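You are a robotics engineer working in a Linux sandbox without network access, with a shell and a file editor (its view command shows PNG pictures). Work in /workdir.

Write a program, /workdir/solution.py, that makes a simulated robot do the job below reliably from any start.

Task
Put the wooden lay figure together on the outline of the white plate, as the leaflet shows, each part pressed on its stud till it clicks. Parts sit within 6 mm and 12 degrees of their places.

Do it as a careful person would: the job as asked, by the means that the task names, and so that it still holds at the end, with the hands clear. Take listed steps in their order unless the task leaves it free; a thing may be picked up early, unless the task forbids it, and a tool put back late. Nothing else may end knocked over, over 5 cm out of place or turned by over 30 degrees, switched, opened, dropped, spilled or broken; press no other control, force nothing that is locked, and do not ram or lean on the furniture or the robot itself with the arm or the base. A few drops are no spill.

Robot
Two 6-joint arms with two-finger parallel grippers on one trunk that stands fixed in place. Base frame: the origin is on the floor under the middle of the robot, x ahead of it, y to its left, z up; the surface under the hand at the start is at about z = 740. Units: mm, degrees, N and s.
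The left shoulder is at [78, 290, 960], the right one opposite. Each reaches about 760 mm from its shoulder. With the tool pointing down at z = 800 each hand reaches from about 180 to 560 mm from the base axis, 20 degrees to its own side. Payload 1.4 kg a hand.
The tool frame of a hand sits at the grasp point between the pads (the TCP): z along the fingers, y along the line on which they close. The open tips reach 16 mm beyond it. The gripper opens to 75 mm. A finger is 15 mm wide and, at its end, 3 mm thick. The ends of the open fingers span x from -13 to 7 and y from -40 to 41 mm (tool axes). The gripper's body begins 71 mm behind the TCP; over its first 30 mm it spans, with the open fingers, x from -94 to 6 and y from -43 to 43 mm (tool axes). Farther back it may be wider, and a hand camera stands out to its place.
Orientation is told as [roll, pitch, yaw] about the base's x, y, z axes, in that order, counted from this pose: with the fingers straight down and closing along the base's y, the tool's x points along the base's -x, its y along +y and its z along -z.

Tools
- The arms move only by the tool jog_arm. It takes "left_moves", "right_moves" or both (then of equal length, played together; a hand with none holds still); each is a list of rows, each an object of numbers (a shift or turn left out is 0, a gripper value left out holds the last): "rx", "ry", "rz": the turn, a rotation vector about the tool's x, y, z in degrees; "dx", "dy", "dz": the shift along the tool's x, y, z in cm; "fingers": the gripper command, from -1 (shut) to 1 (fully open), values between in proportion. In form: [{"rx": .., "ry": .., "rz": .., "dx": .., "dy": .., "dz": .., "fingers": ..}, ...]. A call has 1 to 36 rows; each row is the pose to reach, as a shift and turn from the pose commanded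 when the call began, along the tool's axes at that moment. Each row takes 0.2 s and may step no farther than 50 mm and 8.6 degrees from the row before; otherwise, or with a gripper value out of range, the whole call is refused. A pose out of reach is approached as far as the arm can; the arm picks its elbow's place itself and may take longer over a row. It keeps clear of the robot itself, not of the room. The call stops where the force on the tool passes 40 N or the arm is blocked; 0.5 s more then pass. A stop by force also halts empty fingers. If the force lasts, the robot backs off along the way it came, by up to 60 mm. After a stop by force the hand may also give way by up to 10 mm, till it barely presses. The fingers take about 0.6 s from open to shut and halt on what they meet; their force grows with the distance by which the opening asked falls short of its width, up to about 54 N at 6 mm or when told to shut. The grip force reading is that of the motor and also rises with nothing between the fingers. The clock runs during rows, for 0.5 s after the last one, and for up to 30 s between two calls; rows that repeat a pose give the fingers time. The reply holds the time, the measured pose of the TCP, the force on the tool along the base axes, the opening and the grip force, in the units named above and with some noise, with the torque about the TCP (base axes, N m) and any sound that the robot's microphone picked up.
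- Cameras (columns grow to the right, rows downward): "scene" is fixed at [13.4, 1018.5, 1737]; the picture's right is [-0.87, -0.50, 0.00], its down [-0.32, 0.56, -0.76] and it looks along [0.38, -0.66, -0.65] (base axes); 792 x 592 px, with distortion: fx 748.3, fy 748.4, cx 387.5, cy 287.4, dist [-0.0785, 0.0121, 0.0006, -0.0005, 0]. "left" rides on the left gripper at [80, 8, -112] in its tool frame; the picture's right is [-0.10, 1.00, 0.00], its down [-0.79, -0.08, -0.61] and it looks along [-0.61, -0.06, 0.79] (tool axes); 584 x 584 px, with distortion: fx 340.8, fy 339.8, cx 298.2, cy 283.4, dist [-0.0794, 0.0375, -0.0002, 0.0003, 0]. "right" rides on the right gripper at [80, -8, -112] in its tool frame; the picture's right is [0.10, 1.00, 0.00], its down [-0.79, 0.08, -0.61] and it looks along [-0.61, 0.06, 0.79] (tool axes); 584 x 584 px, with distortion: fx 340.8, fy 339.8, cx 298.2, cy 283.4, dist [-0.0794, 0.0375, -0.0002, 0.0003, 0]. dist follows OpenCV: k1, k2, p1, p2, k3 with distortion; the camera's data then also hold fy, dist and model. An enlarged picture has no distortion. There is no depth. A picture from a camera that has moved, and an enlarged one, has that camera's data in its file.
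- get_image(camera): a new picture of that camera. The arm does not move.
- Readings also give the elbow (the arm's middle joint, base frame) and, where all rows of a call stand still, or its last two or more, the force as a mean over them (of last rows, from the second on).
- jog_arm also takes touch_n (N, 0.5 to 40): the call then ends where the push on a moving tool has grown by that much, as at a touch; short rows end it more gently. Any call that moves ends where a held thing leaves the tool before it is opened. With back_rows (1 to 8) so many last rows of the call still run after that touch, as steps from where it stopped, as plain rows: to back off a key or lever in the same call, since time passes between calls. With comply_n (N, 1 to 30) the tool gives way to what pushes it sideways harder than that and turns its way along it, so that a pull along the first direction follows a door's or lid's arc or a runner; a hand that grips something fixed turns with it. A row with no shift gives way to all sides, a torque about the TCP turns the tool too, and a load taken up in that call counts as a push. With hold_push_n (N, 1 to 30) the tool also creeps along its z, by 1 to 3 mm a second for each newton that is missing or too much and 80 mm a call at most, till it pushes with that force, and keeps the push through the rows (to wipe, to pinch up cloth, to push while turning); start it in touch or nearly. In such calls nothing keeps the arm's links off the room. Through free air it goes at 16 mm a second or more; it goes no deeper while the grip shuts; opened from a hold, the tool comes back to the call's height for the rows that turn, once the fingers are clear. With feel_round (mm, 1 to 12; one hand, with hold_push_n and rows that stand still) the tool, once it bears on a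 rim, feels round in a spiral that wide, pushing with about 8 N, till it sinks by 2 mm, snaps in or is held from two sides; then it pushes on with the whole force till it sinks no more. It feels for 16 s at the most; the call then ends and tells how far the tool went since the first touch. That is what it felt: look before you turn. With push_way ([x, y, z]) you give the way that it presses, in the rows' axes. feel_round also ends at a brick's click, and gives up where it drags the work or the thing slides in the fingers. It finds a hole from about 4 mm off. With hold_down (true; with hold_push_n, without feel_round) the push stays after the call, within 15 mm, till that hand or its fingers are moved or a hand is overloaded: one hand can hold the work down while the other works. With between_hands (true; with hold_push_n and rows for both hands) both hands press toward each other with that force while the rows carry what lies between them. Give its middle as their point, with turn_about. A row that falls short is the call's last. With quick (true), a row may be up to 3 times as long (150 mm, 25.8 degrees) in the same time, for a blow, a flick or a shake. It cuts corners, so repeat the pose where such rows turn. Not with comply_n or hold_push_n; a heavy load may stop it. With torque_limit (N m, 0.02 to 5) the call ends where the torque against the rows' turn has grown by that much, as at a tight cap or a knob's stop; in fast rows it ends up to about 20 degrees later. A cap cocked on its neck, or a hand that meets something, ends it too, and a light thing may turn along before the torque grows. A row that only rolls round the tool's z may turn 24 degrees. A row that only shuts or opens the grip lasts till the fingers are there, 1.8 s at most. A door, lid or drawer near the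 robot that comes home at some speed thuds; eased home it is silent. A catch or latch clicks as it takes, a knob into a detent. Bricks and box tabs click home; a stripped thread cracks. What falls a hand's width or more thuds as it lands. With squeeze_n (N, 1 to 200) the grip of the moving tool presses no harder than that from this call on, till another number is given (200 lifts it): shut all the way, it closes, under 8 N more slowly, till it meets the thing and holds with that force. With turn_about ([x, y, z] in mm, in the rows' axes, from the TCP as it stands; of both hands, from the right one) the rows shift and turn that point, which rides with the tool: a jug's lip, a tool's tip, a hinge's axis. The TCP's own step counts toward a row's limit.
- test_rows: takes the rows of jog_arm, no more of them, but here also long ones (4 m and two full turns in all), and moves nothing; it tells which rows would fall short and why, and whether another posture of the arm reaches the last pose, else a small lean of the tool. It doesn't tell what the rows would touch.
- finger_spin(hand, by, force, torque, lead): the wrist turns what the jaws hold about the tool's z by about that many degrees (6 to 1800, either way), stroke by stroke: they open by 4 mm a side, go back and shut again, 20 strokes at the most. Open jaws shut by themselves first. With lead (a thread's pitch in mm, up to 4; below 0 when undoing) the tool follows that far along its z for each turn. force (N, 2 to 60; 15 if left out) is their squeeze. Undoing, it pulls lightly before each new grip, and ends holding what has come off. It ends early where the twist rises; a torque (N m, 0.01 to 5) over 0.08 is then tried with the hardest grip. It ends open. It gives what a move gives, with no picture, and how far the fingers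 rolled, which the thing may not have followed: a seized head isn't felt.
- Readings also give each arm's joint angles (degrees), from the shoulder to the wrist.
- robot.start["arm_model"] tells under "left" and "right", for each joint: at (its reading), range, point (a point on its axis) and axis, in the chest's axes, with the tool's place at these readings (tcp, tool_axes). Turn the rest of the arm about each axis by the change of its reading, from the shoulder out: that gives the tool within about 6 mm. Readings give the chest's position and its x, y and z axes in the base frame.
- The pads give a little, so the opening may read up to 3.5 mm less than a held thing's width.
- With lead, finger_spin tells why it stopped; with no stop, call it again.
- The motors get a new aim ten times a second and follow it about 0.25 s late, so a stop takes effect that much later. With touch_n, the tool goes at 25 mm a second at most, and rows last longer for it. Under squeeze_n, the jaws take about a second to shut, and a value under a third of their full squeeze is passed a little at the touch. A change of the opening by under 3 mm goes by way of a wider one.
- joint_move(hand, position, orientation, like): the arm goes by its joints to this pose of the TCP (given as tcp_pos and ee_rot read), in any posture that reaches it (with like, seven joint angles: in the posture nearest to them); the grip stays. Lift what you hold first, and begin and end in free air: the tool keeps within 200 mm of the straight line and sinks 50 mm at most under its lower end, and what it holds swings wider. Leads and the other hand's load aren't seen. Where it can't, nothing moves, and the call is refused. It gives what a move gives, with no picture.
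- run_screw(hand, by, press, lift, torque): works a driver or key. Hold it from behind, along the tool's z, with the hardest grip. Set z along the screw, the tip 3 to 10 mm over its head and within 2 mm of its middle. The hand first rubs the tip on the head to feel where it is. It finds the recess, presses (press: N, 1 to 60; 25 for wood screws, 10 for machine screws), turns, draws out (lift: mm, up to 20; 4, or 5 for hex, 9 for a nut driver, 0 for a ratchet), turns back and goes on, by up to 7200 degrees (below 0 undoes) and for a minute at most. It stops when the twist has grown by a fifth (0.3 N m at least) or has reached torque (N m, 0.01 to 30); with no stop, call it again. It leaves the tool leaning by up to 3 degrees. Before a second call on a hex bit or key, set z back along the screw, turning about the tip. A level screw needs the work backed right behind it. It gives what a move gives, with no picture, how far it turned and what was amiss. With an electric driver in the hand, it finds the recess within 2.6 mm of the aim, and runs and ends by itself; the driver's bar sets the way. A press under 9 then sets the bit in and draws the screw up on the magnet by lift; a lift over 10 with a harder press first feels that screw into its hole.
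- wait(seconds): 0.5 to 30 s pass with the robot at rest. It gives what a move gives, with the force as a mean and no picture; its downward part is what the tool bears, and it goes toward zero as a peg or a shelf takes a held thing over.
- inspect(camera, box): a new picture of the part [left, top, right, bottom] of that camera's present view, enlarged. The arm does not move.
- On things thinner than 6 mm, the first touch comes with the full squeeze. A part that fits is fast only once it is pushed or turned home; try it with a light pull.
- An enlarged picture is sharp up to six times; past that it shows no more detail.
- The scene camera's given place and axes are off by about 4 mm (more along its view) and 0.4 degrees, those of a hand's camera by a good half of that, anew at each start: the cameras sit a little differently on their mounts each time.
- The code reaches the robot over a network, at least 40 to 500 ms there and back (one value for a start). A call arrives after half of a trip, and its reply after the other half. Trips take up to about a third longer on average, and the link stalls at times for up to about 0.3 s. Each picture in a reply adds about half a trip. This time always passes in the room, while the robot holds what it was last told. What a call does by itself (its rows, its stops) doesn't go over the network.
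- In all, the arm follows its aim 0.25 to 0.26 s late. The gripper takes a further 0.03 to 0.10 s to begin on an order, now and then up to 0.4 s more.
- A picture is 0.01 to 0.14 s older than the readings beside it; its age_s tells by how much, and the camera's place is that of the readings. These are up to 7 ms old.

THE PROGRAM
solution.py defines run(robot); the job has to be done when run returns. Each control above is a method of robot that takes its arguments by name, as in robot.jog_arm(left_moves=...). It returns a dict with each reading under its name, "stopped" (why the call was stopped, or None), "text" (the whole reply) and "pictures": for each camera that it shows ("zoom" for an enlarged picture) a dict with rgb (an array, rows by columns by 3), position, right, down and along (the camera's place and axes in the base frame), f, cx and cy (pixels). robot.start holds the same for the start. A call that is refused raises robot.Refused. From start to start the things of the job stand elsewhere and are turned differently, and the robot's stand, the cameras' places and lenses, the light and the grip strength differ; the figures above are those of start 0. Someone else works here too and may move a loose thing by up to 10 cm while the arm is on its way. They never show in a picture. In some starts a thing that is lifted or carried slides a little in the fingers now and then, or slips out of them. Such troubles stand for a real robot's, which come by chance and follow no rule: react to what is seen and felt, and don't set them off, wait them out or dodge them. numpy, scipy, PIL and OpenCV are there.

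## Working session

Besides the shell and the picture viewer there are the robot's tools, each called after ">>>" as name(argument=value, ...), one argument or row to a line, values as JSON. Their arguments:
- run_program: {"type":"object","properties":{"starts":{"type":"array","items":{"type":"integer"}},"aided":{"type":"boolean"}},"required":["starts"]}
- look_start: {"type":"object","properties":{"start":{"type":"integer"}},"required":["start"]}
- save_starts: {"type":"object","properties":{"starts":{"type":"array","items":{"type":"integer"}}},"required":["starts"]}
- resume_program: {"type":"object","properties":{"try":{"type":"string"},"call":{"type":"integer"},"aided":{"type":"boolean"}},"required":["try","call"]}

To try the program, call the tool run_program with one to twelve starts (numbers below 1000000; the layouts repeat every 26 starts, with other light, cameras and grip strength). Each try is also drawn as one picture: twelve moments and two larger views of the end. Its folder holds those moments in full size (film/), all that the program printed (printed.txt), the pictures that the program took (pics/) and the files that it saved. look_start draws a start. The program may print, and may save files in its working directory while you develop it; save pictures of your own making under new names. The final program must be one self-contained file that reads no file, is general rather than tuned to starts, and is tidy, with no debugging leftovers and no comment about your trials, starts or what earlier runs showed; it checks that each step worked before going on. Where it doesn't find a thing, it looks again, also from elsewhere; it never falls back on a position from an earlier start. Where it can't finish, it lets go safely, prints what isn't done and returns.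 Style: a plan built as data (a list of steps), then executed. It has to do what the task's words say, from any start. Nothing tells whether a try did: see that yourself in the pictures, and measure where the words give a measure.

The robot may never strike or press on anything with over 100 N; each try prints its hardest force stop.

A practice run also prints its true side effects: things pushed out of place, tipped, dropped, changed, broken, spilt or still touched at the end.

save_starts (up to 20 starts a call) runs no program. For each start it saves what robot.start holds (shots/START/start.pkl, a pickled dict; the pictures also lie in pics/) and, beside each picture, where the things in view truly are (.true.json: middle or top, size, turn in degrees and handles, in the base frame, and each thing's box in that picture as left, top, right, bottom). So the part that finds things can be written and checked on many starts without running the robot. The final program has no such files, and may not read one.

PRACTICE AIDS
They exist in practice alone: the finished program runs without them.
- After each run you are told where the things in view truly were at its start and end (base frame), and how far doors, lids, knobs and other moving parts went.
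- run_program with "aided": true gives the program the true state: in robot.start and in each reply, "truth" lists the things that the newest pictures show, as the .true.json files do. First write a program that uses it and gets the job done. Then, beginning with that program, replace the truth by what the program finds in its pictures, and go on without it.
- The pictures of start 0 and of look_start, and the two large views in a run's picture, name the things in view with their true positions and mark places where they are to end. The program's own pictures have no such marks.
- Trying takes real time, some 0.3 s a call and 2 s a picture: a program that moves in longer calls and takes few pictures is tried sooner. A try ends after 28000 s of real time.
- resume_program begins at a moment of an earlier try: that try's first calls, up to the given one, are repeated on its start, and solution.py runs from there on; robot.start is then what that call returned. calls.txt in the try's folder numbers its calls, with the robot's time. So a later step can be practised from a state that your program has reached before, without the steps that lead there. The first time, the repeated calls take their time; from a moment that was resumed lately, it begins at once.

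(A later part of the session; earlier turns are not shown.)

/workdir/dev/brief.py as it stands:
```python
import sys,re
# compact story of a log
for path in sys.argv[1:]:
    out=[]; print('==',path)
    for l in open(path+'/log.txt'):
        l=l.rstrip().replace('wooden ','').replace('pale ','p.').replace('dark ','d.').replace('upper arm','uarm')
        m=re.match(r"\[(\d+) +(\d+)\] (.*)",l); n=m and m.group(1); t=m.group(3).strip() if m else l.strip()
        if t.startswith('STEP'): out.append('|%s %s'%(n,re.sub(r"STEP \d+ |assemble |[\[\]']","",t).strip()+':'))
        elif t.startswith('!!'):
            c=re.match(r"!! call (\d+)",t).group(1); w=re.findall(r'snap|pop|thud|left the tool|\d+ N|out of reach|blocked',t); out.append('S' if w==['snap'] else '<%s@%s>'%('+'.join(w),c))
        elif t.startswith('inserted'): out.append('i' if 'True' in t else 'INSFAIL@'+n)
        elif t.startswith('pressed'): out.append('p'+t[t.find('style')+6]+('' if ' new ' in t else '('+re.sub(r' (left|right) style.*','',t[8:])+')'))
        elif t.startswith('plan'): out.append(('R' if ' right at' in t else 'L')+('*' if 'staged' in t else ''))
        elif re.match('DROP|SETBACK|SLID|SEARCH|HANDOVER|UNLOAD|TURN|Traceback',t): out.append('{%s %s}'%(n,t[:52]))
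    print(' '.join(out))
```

>>> run_program(
  starts=[97,98,91,92,83,96,93,95,99,50],
)

```text
start 97: the program ran to its end; ended at 1517 s after 873 calls; force stops 0; side effects: none; picture: runs/042_start97/film.png
truly, at the start (base frame, mm): wooden pelvis middle [666.0, -227.0, 759.0], turned -12.0 degrees; wooden waist middle [428.0, -303.0, 758.0], turned -9.0 degrees; wooden chest middle [569.0, 605.0, 751.0], turned 110.0 degrees; wooden neck middle [397.0, 181.0, 757.0], turned -54.0 degrees; wooden head middle [404.0, 483.0, 760.0], turned -88.0 degrees; pale thigh middle [402.0, 306.0, 759.0], turned -171.0 degrees; pale shin middle [566.0, 455.0, 758.0], turned 144.0 degrees; pale foot middle [760.0, 402.0, 748.0], turned -62.0 degrees; pale upper arm middle [327.0, 438.0, 749.0], turned -53.0 degrees; pale forearm middle [321.0, -81.0, 748.0], turned -82.0 degrees; pale hand middle [310.0, 322.0, 748.0], turned 91.0 degrees; dark thigh middle [402.0, -66.0, 759.0], turned 162.0 degrees; dark shin middle [402.0, -184.0, 758.0], turned -173.0 degrees; dark foot middle [389.0, 67.0, 757.0], turned 173.0 degrees; dark upper arm middle [402.0, -5.0, 758.0], turned 141.0 degrees; dark forearm middle [545.0, -375.0, 753.0], turned 123.0 degrees
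truly, at the end (base frame, mm): wooden pelvis middle [579.0, 97.0, 768.0], turned -91.0 degrees; wooden waist middle [581.0, 142.0, 768.0], turned -91.0 degrees; wooden chest middle [583.0, 192.0, 769.0], turned -91.0 degrees; wooden neck middle [584.0, 239.0, 766.0], turned -92.0 degrees; wooden head middle [582.0, 274.0, 769.0], turned -91.0 degrees; pale thigh middle [553.0, 30.0, 768.0], turned -91.0 degrees; pale shin middle [542.0, -52.0, 767.0], turned -91.0 degrees; pale foot middle [533.0, -108.0, 766.0], turned -91.0 degrees; pale upper arm middle [526.0, 183.0, 767.0], turned -91.0 degrees; pale forearm middle [509.0, 131.0, 766.0], turned -91.0 degrees; pale hand middle [511.0, 83.0, 766.0], turned -91.0 degrees; dark thigh middle [608.0, 30.0, 768.0], turned -91.0 degrees; dark shin middle [615.0, -50.0, 767.0], turned -91.0 degrees; dark foot middle [613.0, -106.0, 766.0], turned -92.0 degrees; dark upper arm middle [641.0, 181.0, 767.0], turned -91.0 degrees; dark forearm middle [651.0, 131.0, 766.0], turned -90.0 degrees
step 25 placed 18 open 0 snaps 19 pops 1 off 0.9 mm 1.5 deg calls 873 real 1665 cpu 107 mem 277

start 98: the program ran to its end; ended at 1734 s after 1099 calls; force stops 0; side effects: none; picture: runs/042_start98/film.png
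truly, at the start (base frame, mm): wooden pelvis middle [562.0, -325.0, 759.0], turned -90.0 degrees; wooden waist middle [386.0, -502.0, 749.0], turned -98.0 degrees; wooden chest middle [591.0, 295.0, 760.0], turned 70.0 degrees; wooden neck middle [558.0, 454.0, 748.0], turned 18.0 degrees; wooden head middle [486.0, 403.0, 760.0], turned -11.0 degrees; pale thigh middle [283.0, 385.0, 756.0], turned 81.0 degrees; pale shin middle [352.0, 86.0, 758.0], turned -177.0 degrees; pale foot middle [415.0, 334.0, 757.0], turned -79.0 degrees; pale upper arm middle [340.0, 228.0, 758.0], turned -156.0 degrees; pale forearm middle [347.0, 13.0, 757.0], turned 20.0 degrees; pale hand middle [352.0, 145.0, 757.0], turned 180.0 degrees; dark thigh middle [462.0, -310.0, 759.0], turned -22.0 degrees; dark shin middle [754.0, -272.0, 749.0], turned 72.0 degrees; dark foot middle [360.0, -45.0, 757.0], turned 164.0 degrees; dark upper arm middle [352.0, -105.0, 758.0], turned 141.0 degrees; dark forearm middle [354.0, -303.0, 757.0], turned 135.0 degrees
truly, at the end (base frame, mm): wooden pelvis middle [531.0, 6.0, 768.0], turned -90.0 degrees; wooden waist middle [532.0, 51.0, 768.0], turned -89.0 degrees; wooden chest middle [533.0, 101.0, 769.0], turned -89.0 degrees; wooden neck middle [532.0, 148.0, 766.0], turned -89.0 degrees; wooden head middle [528.0, 183.0, 769.0], turned -89.0 degrees; pale thigh middle [508.0, -63.0, 768.0], turned -89.0 degrees; pale shin middle [501.0, -144.0, 767.0], turned -89.0 degrees; pale foot middle [494.0, -201.0, 766.0], turned -89.0 degrees; pale upper arm middle [477.0, 89.0, 767.0], turned -89.0 degrees; pale forearm middle [461.0, 37.0, 766.0], turned -90.0 degrees; pale hand middle [464.0, -11.0, 766.0], turned -88.0 degrees; dark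 thigh middle [564.0, -60.0, 768.0], turned -88.0 degrees; dark shin middle [573.0, -140.0, 767.0], turned -90.0 degrees; dark foot middle [573.0, -195.0, 766.0], turned -88.0 degrees; dark upper arm middle [591.0, 92.0, 767.0], turned -89.0 degrees; dark forearm middle [602.0, 42.0, 766.0], turned -89.0 degrees
step 25 placed 18 open 0 snaps 22 pops 4 off 1.9 mm 2.5 deg calls 1099 real 1987 cpu 207 mem 277 | 310 the grasp on the wooden neck missed | 388 the wooden head slipped out of the fingers

start 91: the program ran to its end; ended at 1638 s after 997 calls; force stops 0; side effects: none; picture: runs/042_start91/film.png
truly, at the start (base frame, mm): wooden pelvis middle [605.0, -428.0, 759.0], turned -39.0 degrees; wooden waist middle [700.0, -372.0, 749.0], turned -62.0 degrees; wooden chest middle [612.0, 310.0, 760.0], turned -179.0 degrees; wooden neck middle [684.0, 447.0, 749.0], turned -141.0 degrees; wooden head middle [497.0, 451.0, 755.0], turned 31.0 degrees; pale thigh middle [402.0, 206.0, 759.0], turned -171.0 degrees; pale shin middle [402.0, 86.0, 758.0], turned -177.0 degrees; pale foot middle [752.0, 298.0, 748.0], turned -116.0 degrees; pale upper arm middle [402.0, 265.0, 758.0], turned -144.0 degrees; pale forearm middle [357.0, 18.0, 757.0], turned 150.0 degrees; pale hand middle [402.0, 145.0, 757.0], turned 180.0 degrees; dark thigh middle [377.0, -122.0, 759.0], turned -156.0 degrees; dark shin middle [402.0, -284.0, 758.0], turned -173.0 degrees; dark foot middle [410.0, -45.0, 757.0], turned 164.0 degrees; dark upper arm middle [599.0, -332.0, 758.0], turned 115.0 degrees; dark forearm middle [356.0, -376.0, 757.0], turned -21.0 degrees
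truly, at the end (base frame, mm): wooden pelvis middle [578.0, 2.0, 768.0], turned -90.0 degrees; wooden waist middle [579.0, 47.0, 768.0], turned -90.0 degrees; wooden chest middle [581.0, 97.0, 769.0], turned -90.0 degrees; wooden neck middle [581.0, 144.0, 766.0], turned -91.0 degrees; wooden head middle [578.0, 179.0, 769.0], turned -90.0 degrees; pale thigh middle [553.0, -66.0, 768.0], turned -91.0 degrees; pale shin middle [543.0, -148.0, 767.0], turned -90.0 degrees; pale foot middle [535.0, -204.0, 766.0], turned -90.0 degrees; pale upper arm middle [524.0, 86.0, 767.0], turned -90.0 degrees; pale forearm middle [508.0, 34.0, 766.0], turned -90.0 degrees; pale hand middle [510.0, -14.0, 766.0], turned -90.0 degrees; dark thigh middle [609.0, -65.0, 768.0], turned -90.0 degrees; dark shin middle [616.0, -144.0, 767.0], turned -91.0 degrees; dark foot middle [615.0, -200.0, 766.0], turned -91.0 degrees; dark upper arm middle [639.0, 87.0, 767.0], turned -91.0 degrees; dark forearm middle [649.0, 37.0, 766.0], turned -89.0 degrees
step 25 placed 18 open 0 snaps 18 pops 0 off 1.0 mm 1.5 deg calls 997 real 1811 cpu 136 mem 275 | 207 the wooden pelvis doesn't come up on its own

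start 92: the program ran to its end; ended at 1446 s after 926 calls; force stops 0; side effects: none; picture: runs/042_start92/film.png
truly, at the start (base frame, mm): wooden pelvis middle [639.0, -366.0, 759.0], turned 101.0 degrees; wooden waist middle [740.0, -353.0, 755.0], turned 76.0 degrees; wooden chest middle [730.0, 255.0, 760.0], turned 95.0 degrees; wooden neck middle [371.0, 126.0, 748.0], turned 66.0 degrees; wooden head middle [499.0, 359.0, 760.0], turned -92.0 degrees; pale thigh middle [606.0, 445.0, 750.0], turned 122.0 degrees; pale shin middle [452.0, 36.0, 758.0], turned -177.0 degrees; pale foot middle [447.0, 385.0, 757.0], turned -76.0 degrees; pale upper arm middle [379.0, 271.0, 754.0], turned -29.0 degrees; pale forearm middle [387.0, -70.0, 756.0], turned 127.0 degrees; pale hand middle [452.0, 95.0, 757.0], turned 180.0 degrees; dark thigh middle [452.0, -216.0, 759.0], turned 162.0 degrees; dark shin middle [439.0, -326.0, 758.0], turned -65.0 degrees; dark foot middle [460.0, -95.0, 757.0], turned 164.0 degrees; dark upper arm middle [452.0, -155.0, 758.0], turned 141.0 degrees; dark forearm middle [419.0, -428.0, 757.0], turned 151.0 degrees
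truly, at the end (base frame, mm): wooden pelvis middle [628.0, -45.0, 768.0], turned -89.0 degrees; wooden waist middle [628.0, 1.0, 768.0], turned -90.0 degrees; wooden chest middle [629.0, 51.0, 769.0], turned -89.0 degrees; wooden neck middle [628.0, 98.0, 766.0], turned -89.0 degrees; wooden head middle [625.0, 132.0, 769.0], turned -89.0 degrees; pale thigh middle [604.0, -113.0, 768.0], turned -89.0 degrees; pale shin middle [596.0, -195.0, 767.0], turned -89.0 degrees; pale foot middle [589.0, -251.0, 766.0], turned -89.0 degrees; pale upper arm middle [573.0, 39.0, 767.0], turned -90.0 degrees; pale forearm middle [558.0, -13.0, 766.0], turned -89.0 degrees; pale hand middle [560.0, -61.0, 766.0], turned -90.0 degrees; dark thigh middle [659.0, -111.0, 768.0], turned -90.0 degrees; dark shin middle [669.0, -190.0, 767.0], turned -89.0 degrees; dark foot middle [669.0, -247.0, 766.0], turned -91.0 degrees; dark upper arm middle [688.0, 42.0, 767.0], turned -89.0 degrees; dark forearm middle [699.0, -7.0, 766.0], turned -89.0 degrees
step 25 placed 18 open 0 snaps 19 pops 1 off 1.5 mm 1.8 deg calls 926 real 1623 cpu 112 mem 327

start 83: the program ran to its end; ended at 1480 s after 945 calls; force stops 0; side effects: none; picture: runs/042_start83/film.png
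truly, at the start (base frame, mm): wooden pelvis middle [652.0, -205.0, 759.0], turned -66.0 degrees; wooden waist middle [640.0, -300.0, 758.0], turned 158.0 degrees; wooden chest middle [706.0, 485.0, 760.0], turned -157.0 degrees; wooden neck middle [364.0, 330.0, 748.0], turned 86.0 degrees; wooden head middle [544.0, 502.0, 760.0], turned 149.0 degrees; pale thigh middle [564.0, 423.0, 759.0], turned -166.0 degrees; pale shin middle [430.0, 501.0, 758.0], turned 158.0 degrees; pale foot middle [518.0, 595.0, 748.0], turned -95.0 degrees; pale upper arm middle [381.0, 177.0, 755.0], turned -17.0 degrees; pale forearm middle [492.0, 148.0, 757.0], turned 109.0 degrees; pale hand middle [452.0, 245.0, 757.0], turned -180.0 degrees; dark thigh middle [452.0, -66.0, 759.0], turned 162.0 degrees; dark shin middle [544.0, -382.0, 755.0], turned -93.0 degrees; dark foot middle [405.0, -137.0, 757.0], turned -89.0 degrees; dark upper arm middle [476.0, 36.0, 758.0], turned -136.0 degrees; dark forearm middle [551.0, -241.0, 757.0], turned -22.0 degrees
truly, at the end (base frame, mm): wooden pelvis middle [630.0, 99.0, 768.0], turned -91.0 degrees; wooden waist middle [631.0, 145.0, 768.0], turned -90.0 degrees; wooden chest middle [633.0, 195.0, 769.0], turned -91.0 degrees; wooden neck middle [634.0, 242.0, 766.0], turned -93.0 degrees; wooden head middle [631.0, 277.0, 769.0], turned -90.0 degrees; pale thigh middle [604.0, 32.0, 768.0], turned -92.0 degrees; pale shin middle [594.0, -49.0, 767.0], turned -90.0 degrees; pale foot middle [585.0, -106.0, 766.0], turned -91.0 degrees; pale upper arm middle [577.0, 184.0, 767.0], turned -90.0 degrees; pale forearm middle [560.0, 133.0, 766.0], turned -90.0 degrees; pale hand middle [562.0, 85.0, 766.0], turned -91.0 degrees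; dark thigh middle [660.0, 32.0, 768.0], turned -91.0 degrees; dark shin middle [666.0, -47.0, 767.0], turned -91.0 degrees; dark foot middle [665.0, -103.0, 766.0], turned -91.0 degrees; dark upper arm middle [691.0, 184.0, 767.0], turned -91.0 degrees; dark forearm middle [701.0, 135.0, 766.0], turned -90.0 degrees
step 25 placed 18 open 0 snaps 19 pops 1 off 1.0 mm 1.9 deg calls 945 real 1643 cpu 113 mem 297

start 96: the program ran to its end; ended at 1366 s after 817 calls; force stops 0; side effects: none; picture: runs/042_start96/film.png
truly, at the start (base frame, mm): wooden pelvis middle [500.0, -292.0, 759.0], turned -148.0 degrees; wooden waist middle [512.0, -210.0, 758.0], turned -177.0 degrees; wooden chest middle [703.0, 400.0, 757.0], turned 94.0 degrees; wooden neck middle [426.0, 497.0, 757.0], turned 0.0 degrees; wooden head middle [524.0, 487.0, 760.0], turned 18.0 degrees; pale thigh middle [346.0, 330.0, 759.0], turned 91.0 degrees; pale shin middle [327.0, 179.0, 753.0], turned 80.0 degrees; pale foot middle [650.0, 500.0, 757.0], turned -143.0 degrees; pale upper arm middle [418.0, 414.0, 758.0], turned -126.0 degrees; pale forearm middle [402.0, 125.0, 757.0], turned 176.0 degrees; pale hand middle [402.0, 245.0, 757.0], turned -180.0 degrees; dark thigh middle [402.0, -66.0, 759.0], turned 162.0 degrees; dark shin middle [675.0, -247.0, 758.0], turned -109.0 degrees; dark foot middle [331.0, 24.0, 748.0], turned 104.0 degrees; dark upper arm middle [418.0, -162.0, 758.0], turned 125.0 degrees; dark forearm middle [331.0, -215.0, 754.0], turned 73.0 degrees
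truly, at the end (base frame, mm): wooden pelvis middle [579.0, 98.0, 768.0], turned -90.0 degrees; wooden waist middle [581.0, 144.0, 768.0], turned -91.0 degrees; wooden chest middle [583.0, 194.0, 769.0], turned -91.0 degrees; wooden neck middle [583.0, 241.0, 766.0], turned -89.0 degrees; wooden head middle [580.0, 276.0, 769.0], turned -90.0 degrees; pale thigh middle [555.0, 31.0, 768.0], turned -90.0 degrees; pale shin middle [545.0, -51.0, 767.0], turned -91.0 degrees; pale foot middle [536.0, -107.0, 766.0], turned -89.0 degrees; pale upper arm middle [526.0, 183.0, 767.0], turned -91.0 degrees; pale forearm middle [510.0, 132.0, 766.0], turned -91.0 degrees; pale hand middle [511.0, 83.0, 766.0], turned -90.0 degrees; dark thigh middle [610.0, 32.0, 768.0], turned -90.0 degrees; dark shin middle [617.0, -48.0, 767.0], turned -91.0 degrees; dark foot middle [616.0, -103.0, 766.0], turned -90.0 degrees; dark upper arm middle [641.0, 183.0, 767.0], turned -90.0 degrees; dark forearm middle [651.0, 134.0, 766.0], turned -91.0 degrees
step 25 placed 18 open 0 snaps 19 pops 1 off 0.9 mm 2.2 deg calls 817 real 1559 cpu 103 mem 315 | 790 the dark forearm doesn't show in its place

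start 93: the program ran to its end; ended at 1358 s after 910 calls; force stops 0; side effects: none; picture: runs/042_start93/film.png
truly, at the start (base frame, mm): wooden pelvis middle [540.0, -354.0, 759.0], turned -80.0 degrees; wooden waist middle [643.0, -472.0, 758.0], turned 5.0 degrees; wooden chest middle [700.0, 311.0, 760.0], turned -22.0 degrees; wooden neck middle [529.0, 303.0, 757.0], turned -140.0 degrees; wooden head middle [588.0, 358.0, 760.0], turned -95.0 degrees; pale thigh middle [452.0, 156.0, 759.0], turned -171.0 degrees; pale shin middle [370.0, 322.0, 748.0], turned 92.0 degrees; pale foot middle [370.0, 217.0, 748.0], turned 136.0 degrees; pale upper arm middle [542.0, 230.0, 758.0], turned -78.0 degrees; pale forearm middle [469.0, -28.0, 757.0], turned -4.0 degrees; pale hand middle [366.0, 120.0, 748.0], turned -75.0 degrees; dark thigh middle [452.0, -216.0, 759.0], turned 162.0 degrees; dark shin middle [415.0, -491.0, 758.0], turned -85.0 degrees; dark foot middle [361.0, -371.0, 748.0], turned 47.0 degrees; dark upper arm middle [452.0, -155.0, 758.0], turned 141.0 degrees; dark forearm middle [702.0, -375.0, 757.0], turned -31.0 degrees
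truly, at the end (base frame, mm): wooden pelvis middle [627.0, -43.0, 768.0], turned -90.0 degrees; wooden waist middle [628.0, 3.0, 768.0], turned -89.0 degrees; wooden chest middle [628.0, 53.0, 769.0], turned -89.0 degrees; wooden neck middle [627.0, 100.0, 766.0], turned -89.0 degrees; wooden head middle [624.0, 134.0, 769.0], turned -90.0 degrees; pale thigh middle [604.0, -111.0, 768.0], turned -89.0 degrees; pale shin middle [596.0, -193.0, 767.0], turned -89.0 degrees; pale foot middle [589.0, -249.0, 766.0], turned -90.0 degrees; pale upper arm middle [572.0, 41.0, 767.0], turned -89.0 degrees; pale forearm middle [557.0, -12.0, 766.0], turned -90.0 degrees; pale hand middle [560.0, -60.0, 766.0], turned -88.0 degrees; dark thigh middle [659.0, -109.0, 768.0], turned -89.0 degrees; dark shin middle [669.0, -188.0, 767.0], turned -89.0 degrees; dark foot middle [669.0, -244.0, 766.0], turned -89.0 degrees; dark upper arm middle [687.0, 44.0, 767.0], turned -89.0 degrees; dark forearm middle [698.0, -6.0, 766.0], turned -88.0 degrees
step 25 placed 18 open 0 snaps 22 pops 4 off 1.3 mm 2.3 deg calls 910 real 1615 cpu 158 mem 289

start 95: the program ran to its end; ended at 1689 s after 874 calls; force stops 0; side effects: none; picture: runs/042_start95/film.png
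truly, at the start (base frame, mm): wooden pelvis middle [695.0, -349.0, 759.0], turned -75.0 degrees; wooden waist middle [398.0, -366.0, 758.0], turned -132.0 degrees; wooden chest middle [687.0, 305.0, 760.0], turned -151.0 degrees; wooden neck middle [489.0, 189.0, 757.0], turned -133.0 degrees; wooden head middle [461.0, 415.0, 760.0], turned -8.0 degrees; pale thigh middle [641.0, 454.0, 754.0], turned -160.0 degrees; pale shin middle [452.0, 86.0, 758.0], turned -177.0 degrees; pale foot middle [456.0, 352.0, 757.0], turned -131.0 degrees; pale upper arm middle [452.0, 265.0, 758.0], turned -144.0 degrees; pale forearm middle [452.0, 25.0, 757.0], turned 176.0 degrees; pale hand middle [452.0, 145.0, 757.0], turned -180.0 degrees; dark thigh middle [452.0, -166.0, 759.0], turned 162.0 degrees; dark shin middle [562.0, -313.0, 758.0], turned -18.0 degrees; dark foot middle [425.0, -20.0, 757.0], turned 171.0 degrees; dark upper arm middle [452.0, -105.0, 758.0], turned 141.0 degrees; dark forearm middle [483.0, -430.0, 757.0], turned -72.0 degrees
truly, at the end (base frame, mm): wooden pelvis middle [626.0, -1.0, 768.0], turned -91.0 degrees; wooden waist middle [627.0, 44.0, 768.0], turned -90.0 degrees; wooden chest middle [629.0, 94.0, 769.0], turned -90.0 degrees; wooden neck middle [629.0, 141.0, 766.0], turned -91.0 degrees; wooden head middle [627.0, 176.0, 769.0], turned -90.0 degrees; pale thigh middle [601.0, -69.0, 768.0], turned -90.0 degrees; pale shin middle [592.0, -150.0, 767.0], turned -91.0 degrees; pale foot middle [583.0, -206.0, 766.0], turned -90.0 degrees; pale upper arm middle [573.0, 84.0, 767.0], turned -90.0 degrees; pale forearm middle [557.0, 32.0, 766.0], turned -90.0 degrees; pale hand middle [558.0, -16.0, 766.0], turned -91.0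 degrees; dark thigh middle [656.0, -68.0, 768.0], turned -91.0 degrees; dark shin middle [663.0, -148.0, 767.0], turned -90.0 degrees; dark foot middle [662.0, -204.0, 766.0], turned -90.0 degrees; dark upper arm middle [687.0, 84.0, 767.0], turned -90.0 degrees; dark forearm middle [697.0, 34.0, 766.0], turned -90.0 degrees
step 25 placed 18 open 0 snaps 19 pops 1 off 0.8 mm 1.4 deg calls 874 real 1816 cpu 120 mem 290 | 216 the wooden pelvis slipped out of the fingers | 818 the red bag slipped out of the fingers

start 99: the program ran to its end; ended at 1603 s after 905 calls; force stops 0; side effects: none; picture: runs/042_start99/film.png
truly, at the start (base frame, mm): wooden pelvis middle [613.0, -265.0, 759.0], turned 107.0 degrees; wooden waist middle [553.0, -380.0, 752.0], turned -76.0 degrees; wooden chest middle [614.0, 473.0, 760.0], turned -88.0 degrees; wooden neck middle [431.0, 441.0, 757.0], turned 178.0 degrees; wooden head middle [535.0, 562.0, 751.0], turned -151.0 degrees; pale thigh middle [386.0, 319.0, 759.0], turned 115.0 degrees; pale shin middle [346.0, 479.0, 758.0], turned -32.0 degrees; pale foot middle [434.0, 509.0, 757.0], turned -47.0 degrees; pale upper arm middle [485.0, 384.0, 758.0], turned 92.0 degrees; pale forearm middle [568.0, 370.0, 757.0], turned 47.0 degrees; pale hand middle [402.0, 245.0, 757.0], turned -180.0 degrees; dark thigh middle [402.0, -65.0, 759.0], turned 162.0 degrees; dark shin middle [405.0, -346.0, 758.0], turned -13.0 degrees; dark foot middle [349.0, 72.0, 757.0], turned -36.0 degrees; dark upper arm middle [402.0, -5.0, 758.0], turned 141.0 degrees; dark forearm middle [386.0, -238.0, 757.0], turned 121.0 degrees
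truly, at the end (base frame, mm): wooden pelvis middle [578.0, 98.0, 768.0], turned -91.0 degrees; wooden waist middle [580.0, 143.0, 768.0], turned -91.0 degrees; wooden chest middle [583.0, 193.0, 769.0], turned -92.0 degrees; wooden neck middle [584.0, 240.0, 766.0], turned -90.0 degrees; wooden head middle [581.0, 275.0, 769.0], turned -91.0 degrees; pale thigh middle [552.0, 30.0, 768.0], turned -92.0 degrees; pale shin middle [542.0, -51.0, 767.0], turned -90.0 degrees; pale foot middle [533.0, -107.0, 766.0], turned -91.0 degrees; pale upper arm middle [526.0, 184.0, 767.0], turned -92.0 degrees; pale forearm middle [509.0, 133.0, 766.0], turned -91.0 degrees; pale hand middle [510.0, 85.0, 766.0], turned -90.0 degrees; dark thigh middle [608.0, 31.0, 768.0], turned -91.0 degrees; dark shin middle [614.0, -49.0, 767.0], turned -92.0 degrees; dark foot middle [612.0, -105.0, 766.0], turned -91.0 degrees; dark upper arm middle [641.0, 182.0, 767.0], turned -91.0 degrees; dark forearm middle [650.0, 132.0, 766.0], turned -92.0 degrees
step 25 placed 18 open 0 snaps 18 pops 0 off 0.8 mm 2.4 deg calls 905 real 1719 cpu 96 mem 253

start 50: the program ran to its end; ended at 1366 s after 903 calls; force stops 0; side effects: none; picture: runs/042_start50/film.png
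truly, at the start (base frame, mm): wooden pelvis middle [671.0, -347.0, 759.0], turned 63.0 degrees; wooden waist middle [443.0, -395.0, 758.0], turned 47.0 degrees; wooden chest middle [416.0, 496.0, 751.0], turned 47.0 degrees; wooden neck middle [512.0, 323.0, 757.0], turned -44.0 degrees; wooden head middle [428.0, 355.0, 760.0], turned 135.0 degrees; pale thigh middle [402.0, 206.0, 759.0], turned -171.0 degrees; pale shin middle [402.0, 86.0, 758.0], turned -176.0 degrees; pale foot middle [356.0, 318.0, 757.0], turned -66.0 degrees; pale upper arm middle [643.0, 299.0, 758.0], turned 144.0 degrees; pale forearm middle [402.0, 25.0, 757.0], turned 176.0 degrees; pale hand middle [402.0, 145.0, 757.0], turned -180.0 degrees; dark thigh middle [402.0, -165.0, 759.0], turned 162.0 degrees; dark shin middle [428.0, -267.0, 758.0], turned 90.0 degrees; dark foot middle [329.0, -103.0, 749.0], turned -173.0 degrees; dark upper arm middle [402.0, -105.0, 758.0], turned 141.0 degrees; dark forearm middle [485.0, -476.0, 749.0], turned -122.0 degrees
truly, at the end (base frame, mm): wooden pelvis middle [577.0, 5.0, 768.0], turned -88.0 degrees; wooden waist middle [577.0, 51.0, 768.0], turned -89.0 degrees; wooden chest middle [578.0, 101.0, 769.0], turned -89.0 degrees; wooden neck middle [576.0, 148.0, 766.0], turned -89.0 degrees; wooden head middle [573.0, 182.0, 769.0], turned -89.0 degrees; pale thigh middle [554.0, -63.0, 768.0], turned -89.0 degrees; pale shin middle [547.0, -145.0, 767.0], turned -89.0 degrees; pale foot middle [539.0, -201.0, 766.0], turned -90.0 degrees; pale upper arm middle [521.0, 89.0, 767.0], turned -89.0 degrees; pale forearm middle [507.0, 37.0, 766.0], turned -88.0 degrees; pale hand middle [510.0, -11.0, 766.0], turned -89.0 degrees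; dark thigh middle [610.0, -60.0, 768.0], turned -89.0 degrees; dark shin middle [619.0, -140.0, 767.0], turned -89.0 degrees; dark foot middle [619.0, -196.0, 766.0], turned -92.0 degrees; dark upper arm middle [636.0, 92.0, 767.0], turned -89.0 degrees; dark forearm middle [648.0, 43.0, 766.0], turned -89.0 degrees
step 25 placed 18 open 0 snaps 19 pops 1 off 1.8 mm 3.0 deg calls 903 real 1681 cpu 157 mem 275
```

```bash
cd /workdir; awk -F'[][ ]+' '$2>=780 && $2<=800' runs/042_start96/log.txt | grep -v "True 0.[6-9]" | cut -c1-200; awk -F'[][ ]+' '$2>=196 && $2<=222' runs/042_start91/log.txt | cut -c1-200;  awk -F'[][ ]+' '$2>=296 && $2<=322' runs/042_start98/log.txt | cut -c1-200; python dev/brief.py runs/042_start98 runs/042_start93| cut -c1-1800; ls runs/042_start96/dbg | tail -8; ls runs/042_start91/dbg | awk -F_ '$1>=196 && $1<=222'
```

```text
[782 1497]  pressed red bag right style 1 new limit 16 heard snap open 0 steps ['0.4 7.3/6.0/2.8'] down True
[782 1497] STEP 21 check_figure []
[785 1504]    placed dark forearm False 0.83/95 [0. 0. 0.] off [0.4 0.5]
[790 1512]  figure: unseen ['dark forearm'] off [0.6 0.4 0.6 0.6 0.6 0.4 0.4 0.8 0.5 0.5 0.9 0.3 0.6 2.9 0.5 3.1 0.2 0.3]
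[790 1512] SETBACK the dark forearm doesn't show in its place
[795 1521]    sight l True 1.00/292 [-0.1  0.   0.2 -1.1 -0.6 -0.4]
[798 1526]  figure: unseen [] off [0.5 0.4 0.5 0.5 0.6 0.3 0.4 0.9 0.5 0.5 0.9 0.3 0.5 0.8 0.5 0.2 0.2 0.4]
[798 1526] STEP 22 push_plate_back []
[197  375]    refit wooden pelvis 0.59/456 [-0.4  0.   0.1  0.6 -1.  -1.5]
[202  382]    grip 0.0 -> 52.6 [ 0.9 -0.1  1. ] aim [ 0.1 -0.2 -0.2 -0.9 -0.4 -0.3]
[204  387]    load False 0.53/351 [-0.  0.  0.  0.  0.  0.]
[206  391]    grip 70.0 -> 69.8 [0.2 0.5 1.3] aim [ 0.1 -0.1 -0.   0.4 -0.  -0.7]
[207  392] SETBACK the wooden pelvis doesn't come up on its own
[207  395]    spot cost 1.7 [456. 132. 758.]
[207  395]  plan wooden pelvis left at [460.  91. 757.] tilt 0 tip [ 8.1 -0.   3.5] lean -0 w 54.0 open 70.0 cost 0.0 slack 35 staged
[209  401]    refit wooden pelvis 0.60/568 [-1.  -0.  -0.7  0.9 -1.1  1.5]
[212  405]    grip 0.0 -> 52.5 [ 0.2 -0.4  2. ] aim [-0.2  0.2 -0.1 -0.4 -0.4  0.2]
[214  408]    load True 0.63/519 [-0.  -0.4 -0.1  0.4  0.1 -0.5]
[214  408]    seating [inf  0.  2. 59.]
[214  408]    spot cost 2.1 [454. 169. 758.]
[216  417]    load True 0.61/519 [-0.2 -0.1  0.   0.2 -0.   0.2]
[218  421]    grip 63.0 -> 62.6 [ 0.  -0.8 -1. ] aim [ 0.3 -0.1  0.3  0.   0.5 -3.7]
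[220  424]    refit wooden pelvis 0.64/564 [ 0.1 -0.2 -0.3  0.1 -2.5  1.8]
[220  424]  plan wooden pelvis right at [456. 167. 760.] tilt 0 tip [2.9 0.  6.6] lean 38 w 54.0 open 70.0 cost 1.6 slack 21 direct
[297  614]    sight l True 0.72/1287 [-0.1  0.2  0.1 -0.6  0.1 -0.8]
[297  614]    placed wooden waist True 0.71/236 [ 0.3  0.2 -0.1] off [0.3 0.4]
[297  614]  pressed wooden waist left style 1 again limit 9 heard snap open 0 steps ['0.4 5.9/3.6/7.0'] down True
[300  619]    sight r True 0.99/1839 [ 0.   0.1  0.1 -0.3 -1.4  0.5]
[300  619]    placed wooden pelvis True 0.76/493 [ 0.5  0.2 -0. ] off [0.2 0.3]
[300  619]    placed wooden waist True 0.77/227 [ 0.9 -0.2  0.2] off [0.5 1.3]
[303  624]    sight l True 0.99/1401 [ 0.2 -0.1 -0.1  0.7  2.   0.6]
[303  624]    placed wooden chest True 0.68/673 [ 0.1 -0.6 -1.1] off [1.1 0.1]
[303  624]  figure: unseen [] off [0.2 0.5 1.1]
[303  624] STEP 6 assemble ['wooden neck']
[303  624]  plan wooden neck left at [589. 460. 743.] tilt 0 tip [15.5 -0.   9.9] lean 10 w 14.4 open 30.4 cost 4.1 slack 16 direct
[305  627]    refit wooden neck 0.81/312 [-0.1 -0.1  0.   2.3  0.1 -0.1]
[308  629]    grip 0.0 -> 0.0 [ 1.1 -0.1 10.1] aim [-0.1  0.1  0.2  0.   0.8 -6.4]
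[309  629]    grip 30.4 -> 29.9 [0.  0.1 1.2] aim [-0.4 -0.1 -0.   1.3 -1.  -3.3]
[310  630] SETBACK the grasp on the wooden neck missed
[310  632]    spot cost 4.8 [560. 283. 749.]
[310  632]  plan wooden neck left at [592. 460. 743.] tilt 0 tip [-0.7  0.  11.1] lean 20 w 16.0 open 32.0 cost 2.4 slack 35 staged
[312  635]    refit wooden neck 0.27/310 None
[312  635]  SEARCH wooden neck [578. 455. 751.]
[314  637]    sight l False 1.00/26 [0. 0. 0. 0. 0. 0.]
[316  640]    study [574. 468. 755.] [('wooden neck', 0.62, 0.76, 95), ('pale foot', 0.58, 0.71, 95)]
[316  642]  plan wooden neck left at [594. 465. 752.] tilt 96 tip [15.  -4.3  8.5] lean -86 w 46.1 open 62.1 cost 3.1 slack 14 staged
[318  645]    refit wooden neck 0.76/273 [ 5.3  2.4  0.2  4.1 -1.4 -2.7]
[321  648]    grip 0.0 -> 43.4 [2.8 0.4 3.1] aim [ 0.   0.3  0.1 -0.3 -0.2 -0.3]
== runs/042_start98
|0 look_round: |74 clear_the_way: L* R* L* R* L* L* |160 pull_plate: |174 pelvis: R i S p1 |206 waist: R* L i S p1 |250 chest: L L L i <snap+pop@288> p1 S p1(waist) |303 neck: L {310 SETBACK the grasp on the neck missed} L* {312 SEARCH neck [578. 455. 751.]} L* {323 HANDOVER neck} L i S p1 |377 head: L {383 SEARCH head [495. 404. 749.]} <left the tool@384> {388 SETBACK the head slipped out of the fingers} L i S p1 |418 d.thigh: R INSFAIL@444 R i S p1 |474 p.thigh: L i S p1 |502 d.shin: {513 SEARCH d.shin [ 723. -286.  752.]} {517 SLID d.shin [ 780. -272.  752.] to [ 723. -267.  750} R* R i S p1 |583 p.shin: R i S p1 |618 d.foot: R i S p1 |656 p.foot: L* R i S p1 |707 d.uarm: L i S p1 |739 p.uarm: L i S p1 |776 d.forearm: R {821 SEARCH d.forearm [531.  41. 766.]} i S p1 |835 p.forearm: L <pop@853> i S p1 <pop@873> p1(p.uarm) S p1(waist) p1(chest) p1(waist) <pop@914> p1(chest) S p1(waist) p1(p.uarm) S p1(neck) |950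 d.hand: R* {957 HANDOVER d.hand} L {1000 SEARCH d.hand [529.   1. 766.]} i S p1 |1012 p.hand: L i S p1 |1041 red bag: R i S p1 |1076 check_figure: |1084 push_plate_back: |1098 secure_figure: |1098 push_plate_back: |1098 withdraw:
== runs/042_start93
|0 look_round: |69 clear_the_way: R* R* L* L* R* R* |153 pull_plate: |167 pelvis: R i S p1 |200 waist: R* L i S p1 |245 chest: L* L i <snap+pop@282> p1 S p1(waist) |297 neck: L* L i S p1 |342 head: L* L i S p1 |383 d.thigh: R i S p1 |431 p.thigh: R S i |454 d.shin: R i S p1 |483 p.shin: L* {491 HANDOVER p.shin} i S p1 |530 d.foot: R i S p1 |562 p.foot: L* R S i |600 d.uarm: L i S p1 |630 p.uarm: L i S p1 |659 d.forearm: R* R i S p1 |709 p.forearm: L i S p1 |742 d.hand: R i S p1 |773 p.hand: R <pop+pop@792> i S p1 p1(p.forearm) S p1(waist) <snap+pop@825> p1(chest) S p1(waist) |842 red bag: R* R i S p1 |884 check_figure: |892 push_plate_back: |909 secure_figure: |909 push_plate_back: |909 withdraw:
0785_sight.jpg
0787_placed_dark_upper_arm.jpg
0787_sight.jpg
0790_sight.jpg
0793_placed_dark_forearm.jpg
0793_sight.jpg
0795_sight.jpg
0798_sight.jpg
0197_refit_wooden_pelvis.jpg
0204_load_wooden_pelvis.jpg
0209_refit_wooden_pelvis.jpg
0214_load_wooden_pelvis.jpg
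0216_load_wooden_pelvis.jpg
0220_refit_wooden_pelvis.jpg
```

View /workdir/runs/042_start96/film.png

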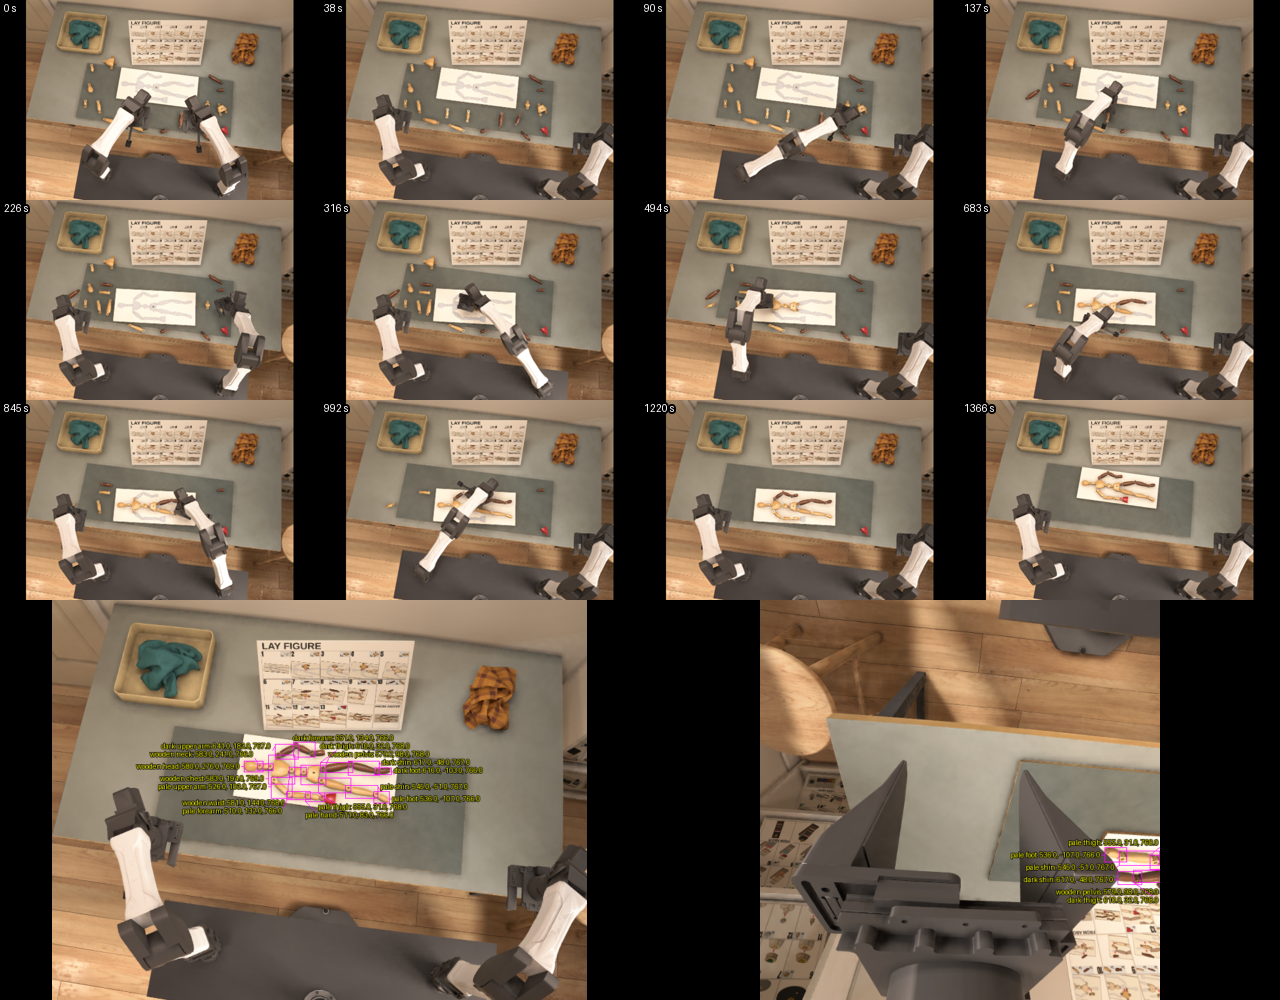

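```bash
cd /workdir && cat dev/build.py && wc -l src/* && diff -r src tmp/src_042 && echo same && grep -n "seen" src/i_world.py src/k_job.py src/j_hands.py | head -60
```

```text
import glob,sys
text=''.join(open(f).read() for f in sorted(glob.glob('/workdir/src/*.py')))
open(sys.argv[1] if len(sys.argv)>1 else '/workdir/solution.py','w').write(text)
compile(text,'solution','exec'); print(text.count('\n'),'lines, longest',max(map(len,text.splitlines())))
    89 src/a_geometry.py
   264 src/b_kit.py
    99 src/c_arm.py
   201 src/d_vision.py
   253 src/e_motion.py
   135 src/f_plate.py
   137 src/g_sight.py
   356 src/h_grasp.py
   277 src/i_world.py
   284 src/j_hands.py
   442 src/k_job.py
  2537 total
same
src/i_world.py:107:            if fit.share > .55 and fit.seen > 120:
src/i_world.py:139:            raise Setback("the plate is not to be seen")
src/i_world.py:253:        return fit.T if fit.share > .48 and fit.seen > 40 else None
src/k_job.py:114:        if fit.share < .6 and fit.seen > 60:
src/k_job.py:116:        if fit.share < .48 or fit.seen < 100:
src/k_job.py:193:        unseen = list(names)
src/k_job.py:195:            below = [n for n in unseen if abs(apply(self.placed[n], PARTS[n].middle)[0] - x) < 85]
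src/k_job.py:200:                unseen = [n for n in unseen if not (n in below and self.refit_placed(view, n))]
src/k_job.py:201:        return unseen
src/k_job.py:255:            unseen = self.measure_figure(self.placed)
src/k_job.py:258:                return unseen
src/k_job.py:371:        if unseen := self.straighten():
src/k_job.py:372:            raise Setback(f"the {unseen[0]} doesn't show in its place")
src/j_hands.py:110:        seen = self.refit(arm.look_at(apply(T, part.corners), 40), name, T, 15)
src/j_hands.py:111:        if seen is None:
src/j_hands.py:116:            tool = shifted(tool, apply(seen, at) - apply(T, at))
src/j_hands.py:127:        """Comes down on a part that has just been seen at the pose T and shuts the fingers on it."""
src/j_hands.py:159:            seen = self.refit(arm.look_at(apply(T, part.corners), 30), name, T, 10)
src/j_hands.py:160:            if seen is None:
src/j_hands.py:165:            self.loose[name] = seen
src/j_hands.py:166:            if gap(seen @ grasp.T, T @ grasp.T)[0] < 7 and gap(seen, T)[1] < 8 + k:
src/j_hands.py:170:        self.close_on(arm, name, seen, grasp, opening)
src/j_hands.py:179:            self.let_go(arm, opening, seen)
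src/j_hands.py:181:        if tilt(seen) >= OVERTURNED:
src/j_hands.py:259:        seen = self.refit(arm.look_at(apply(spot, part.corners), 30), part.name, self.loose[part.name], 8)
src/j_hands.py:260:        if seen is None:
src/j_hands.py:263:            self.loose[part.name] = seen
```

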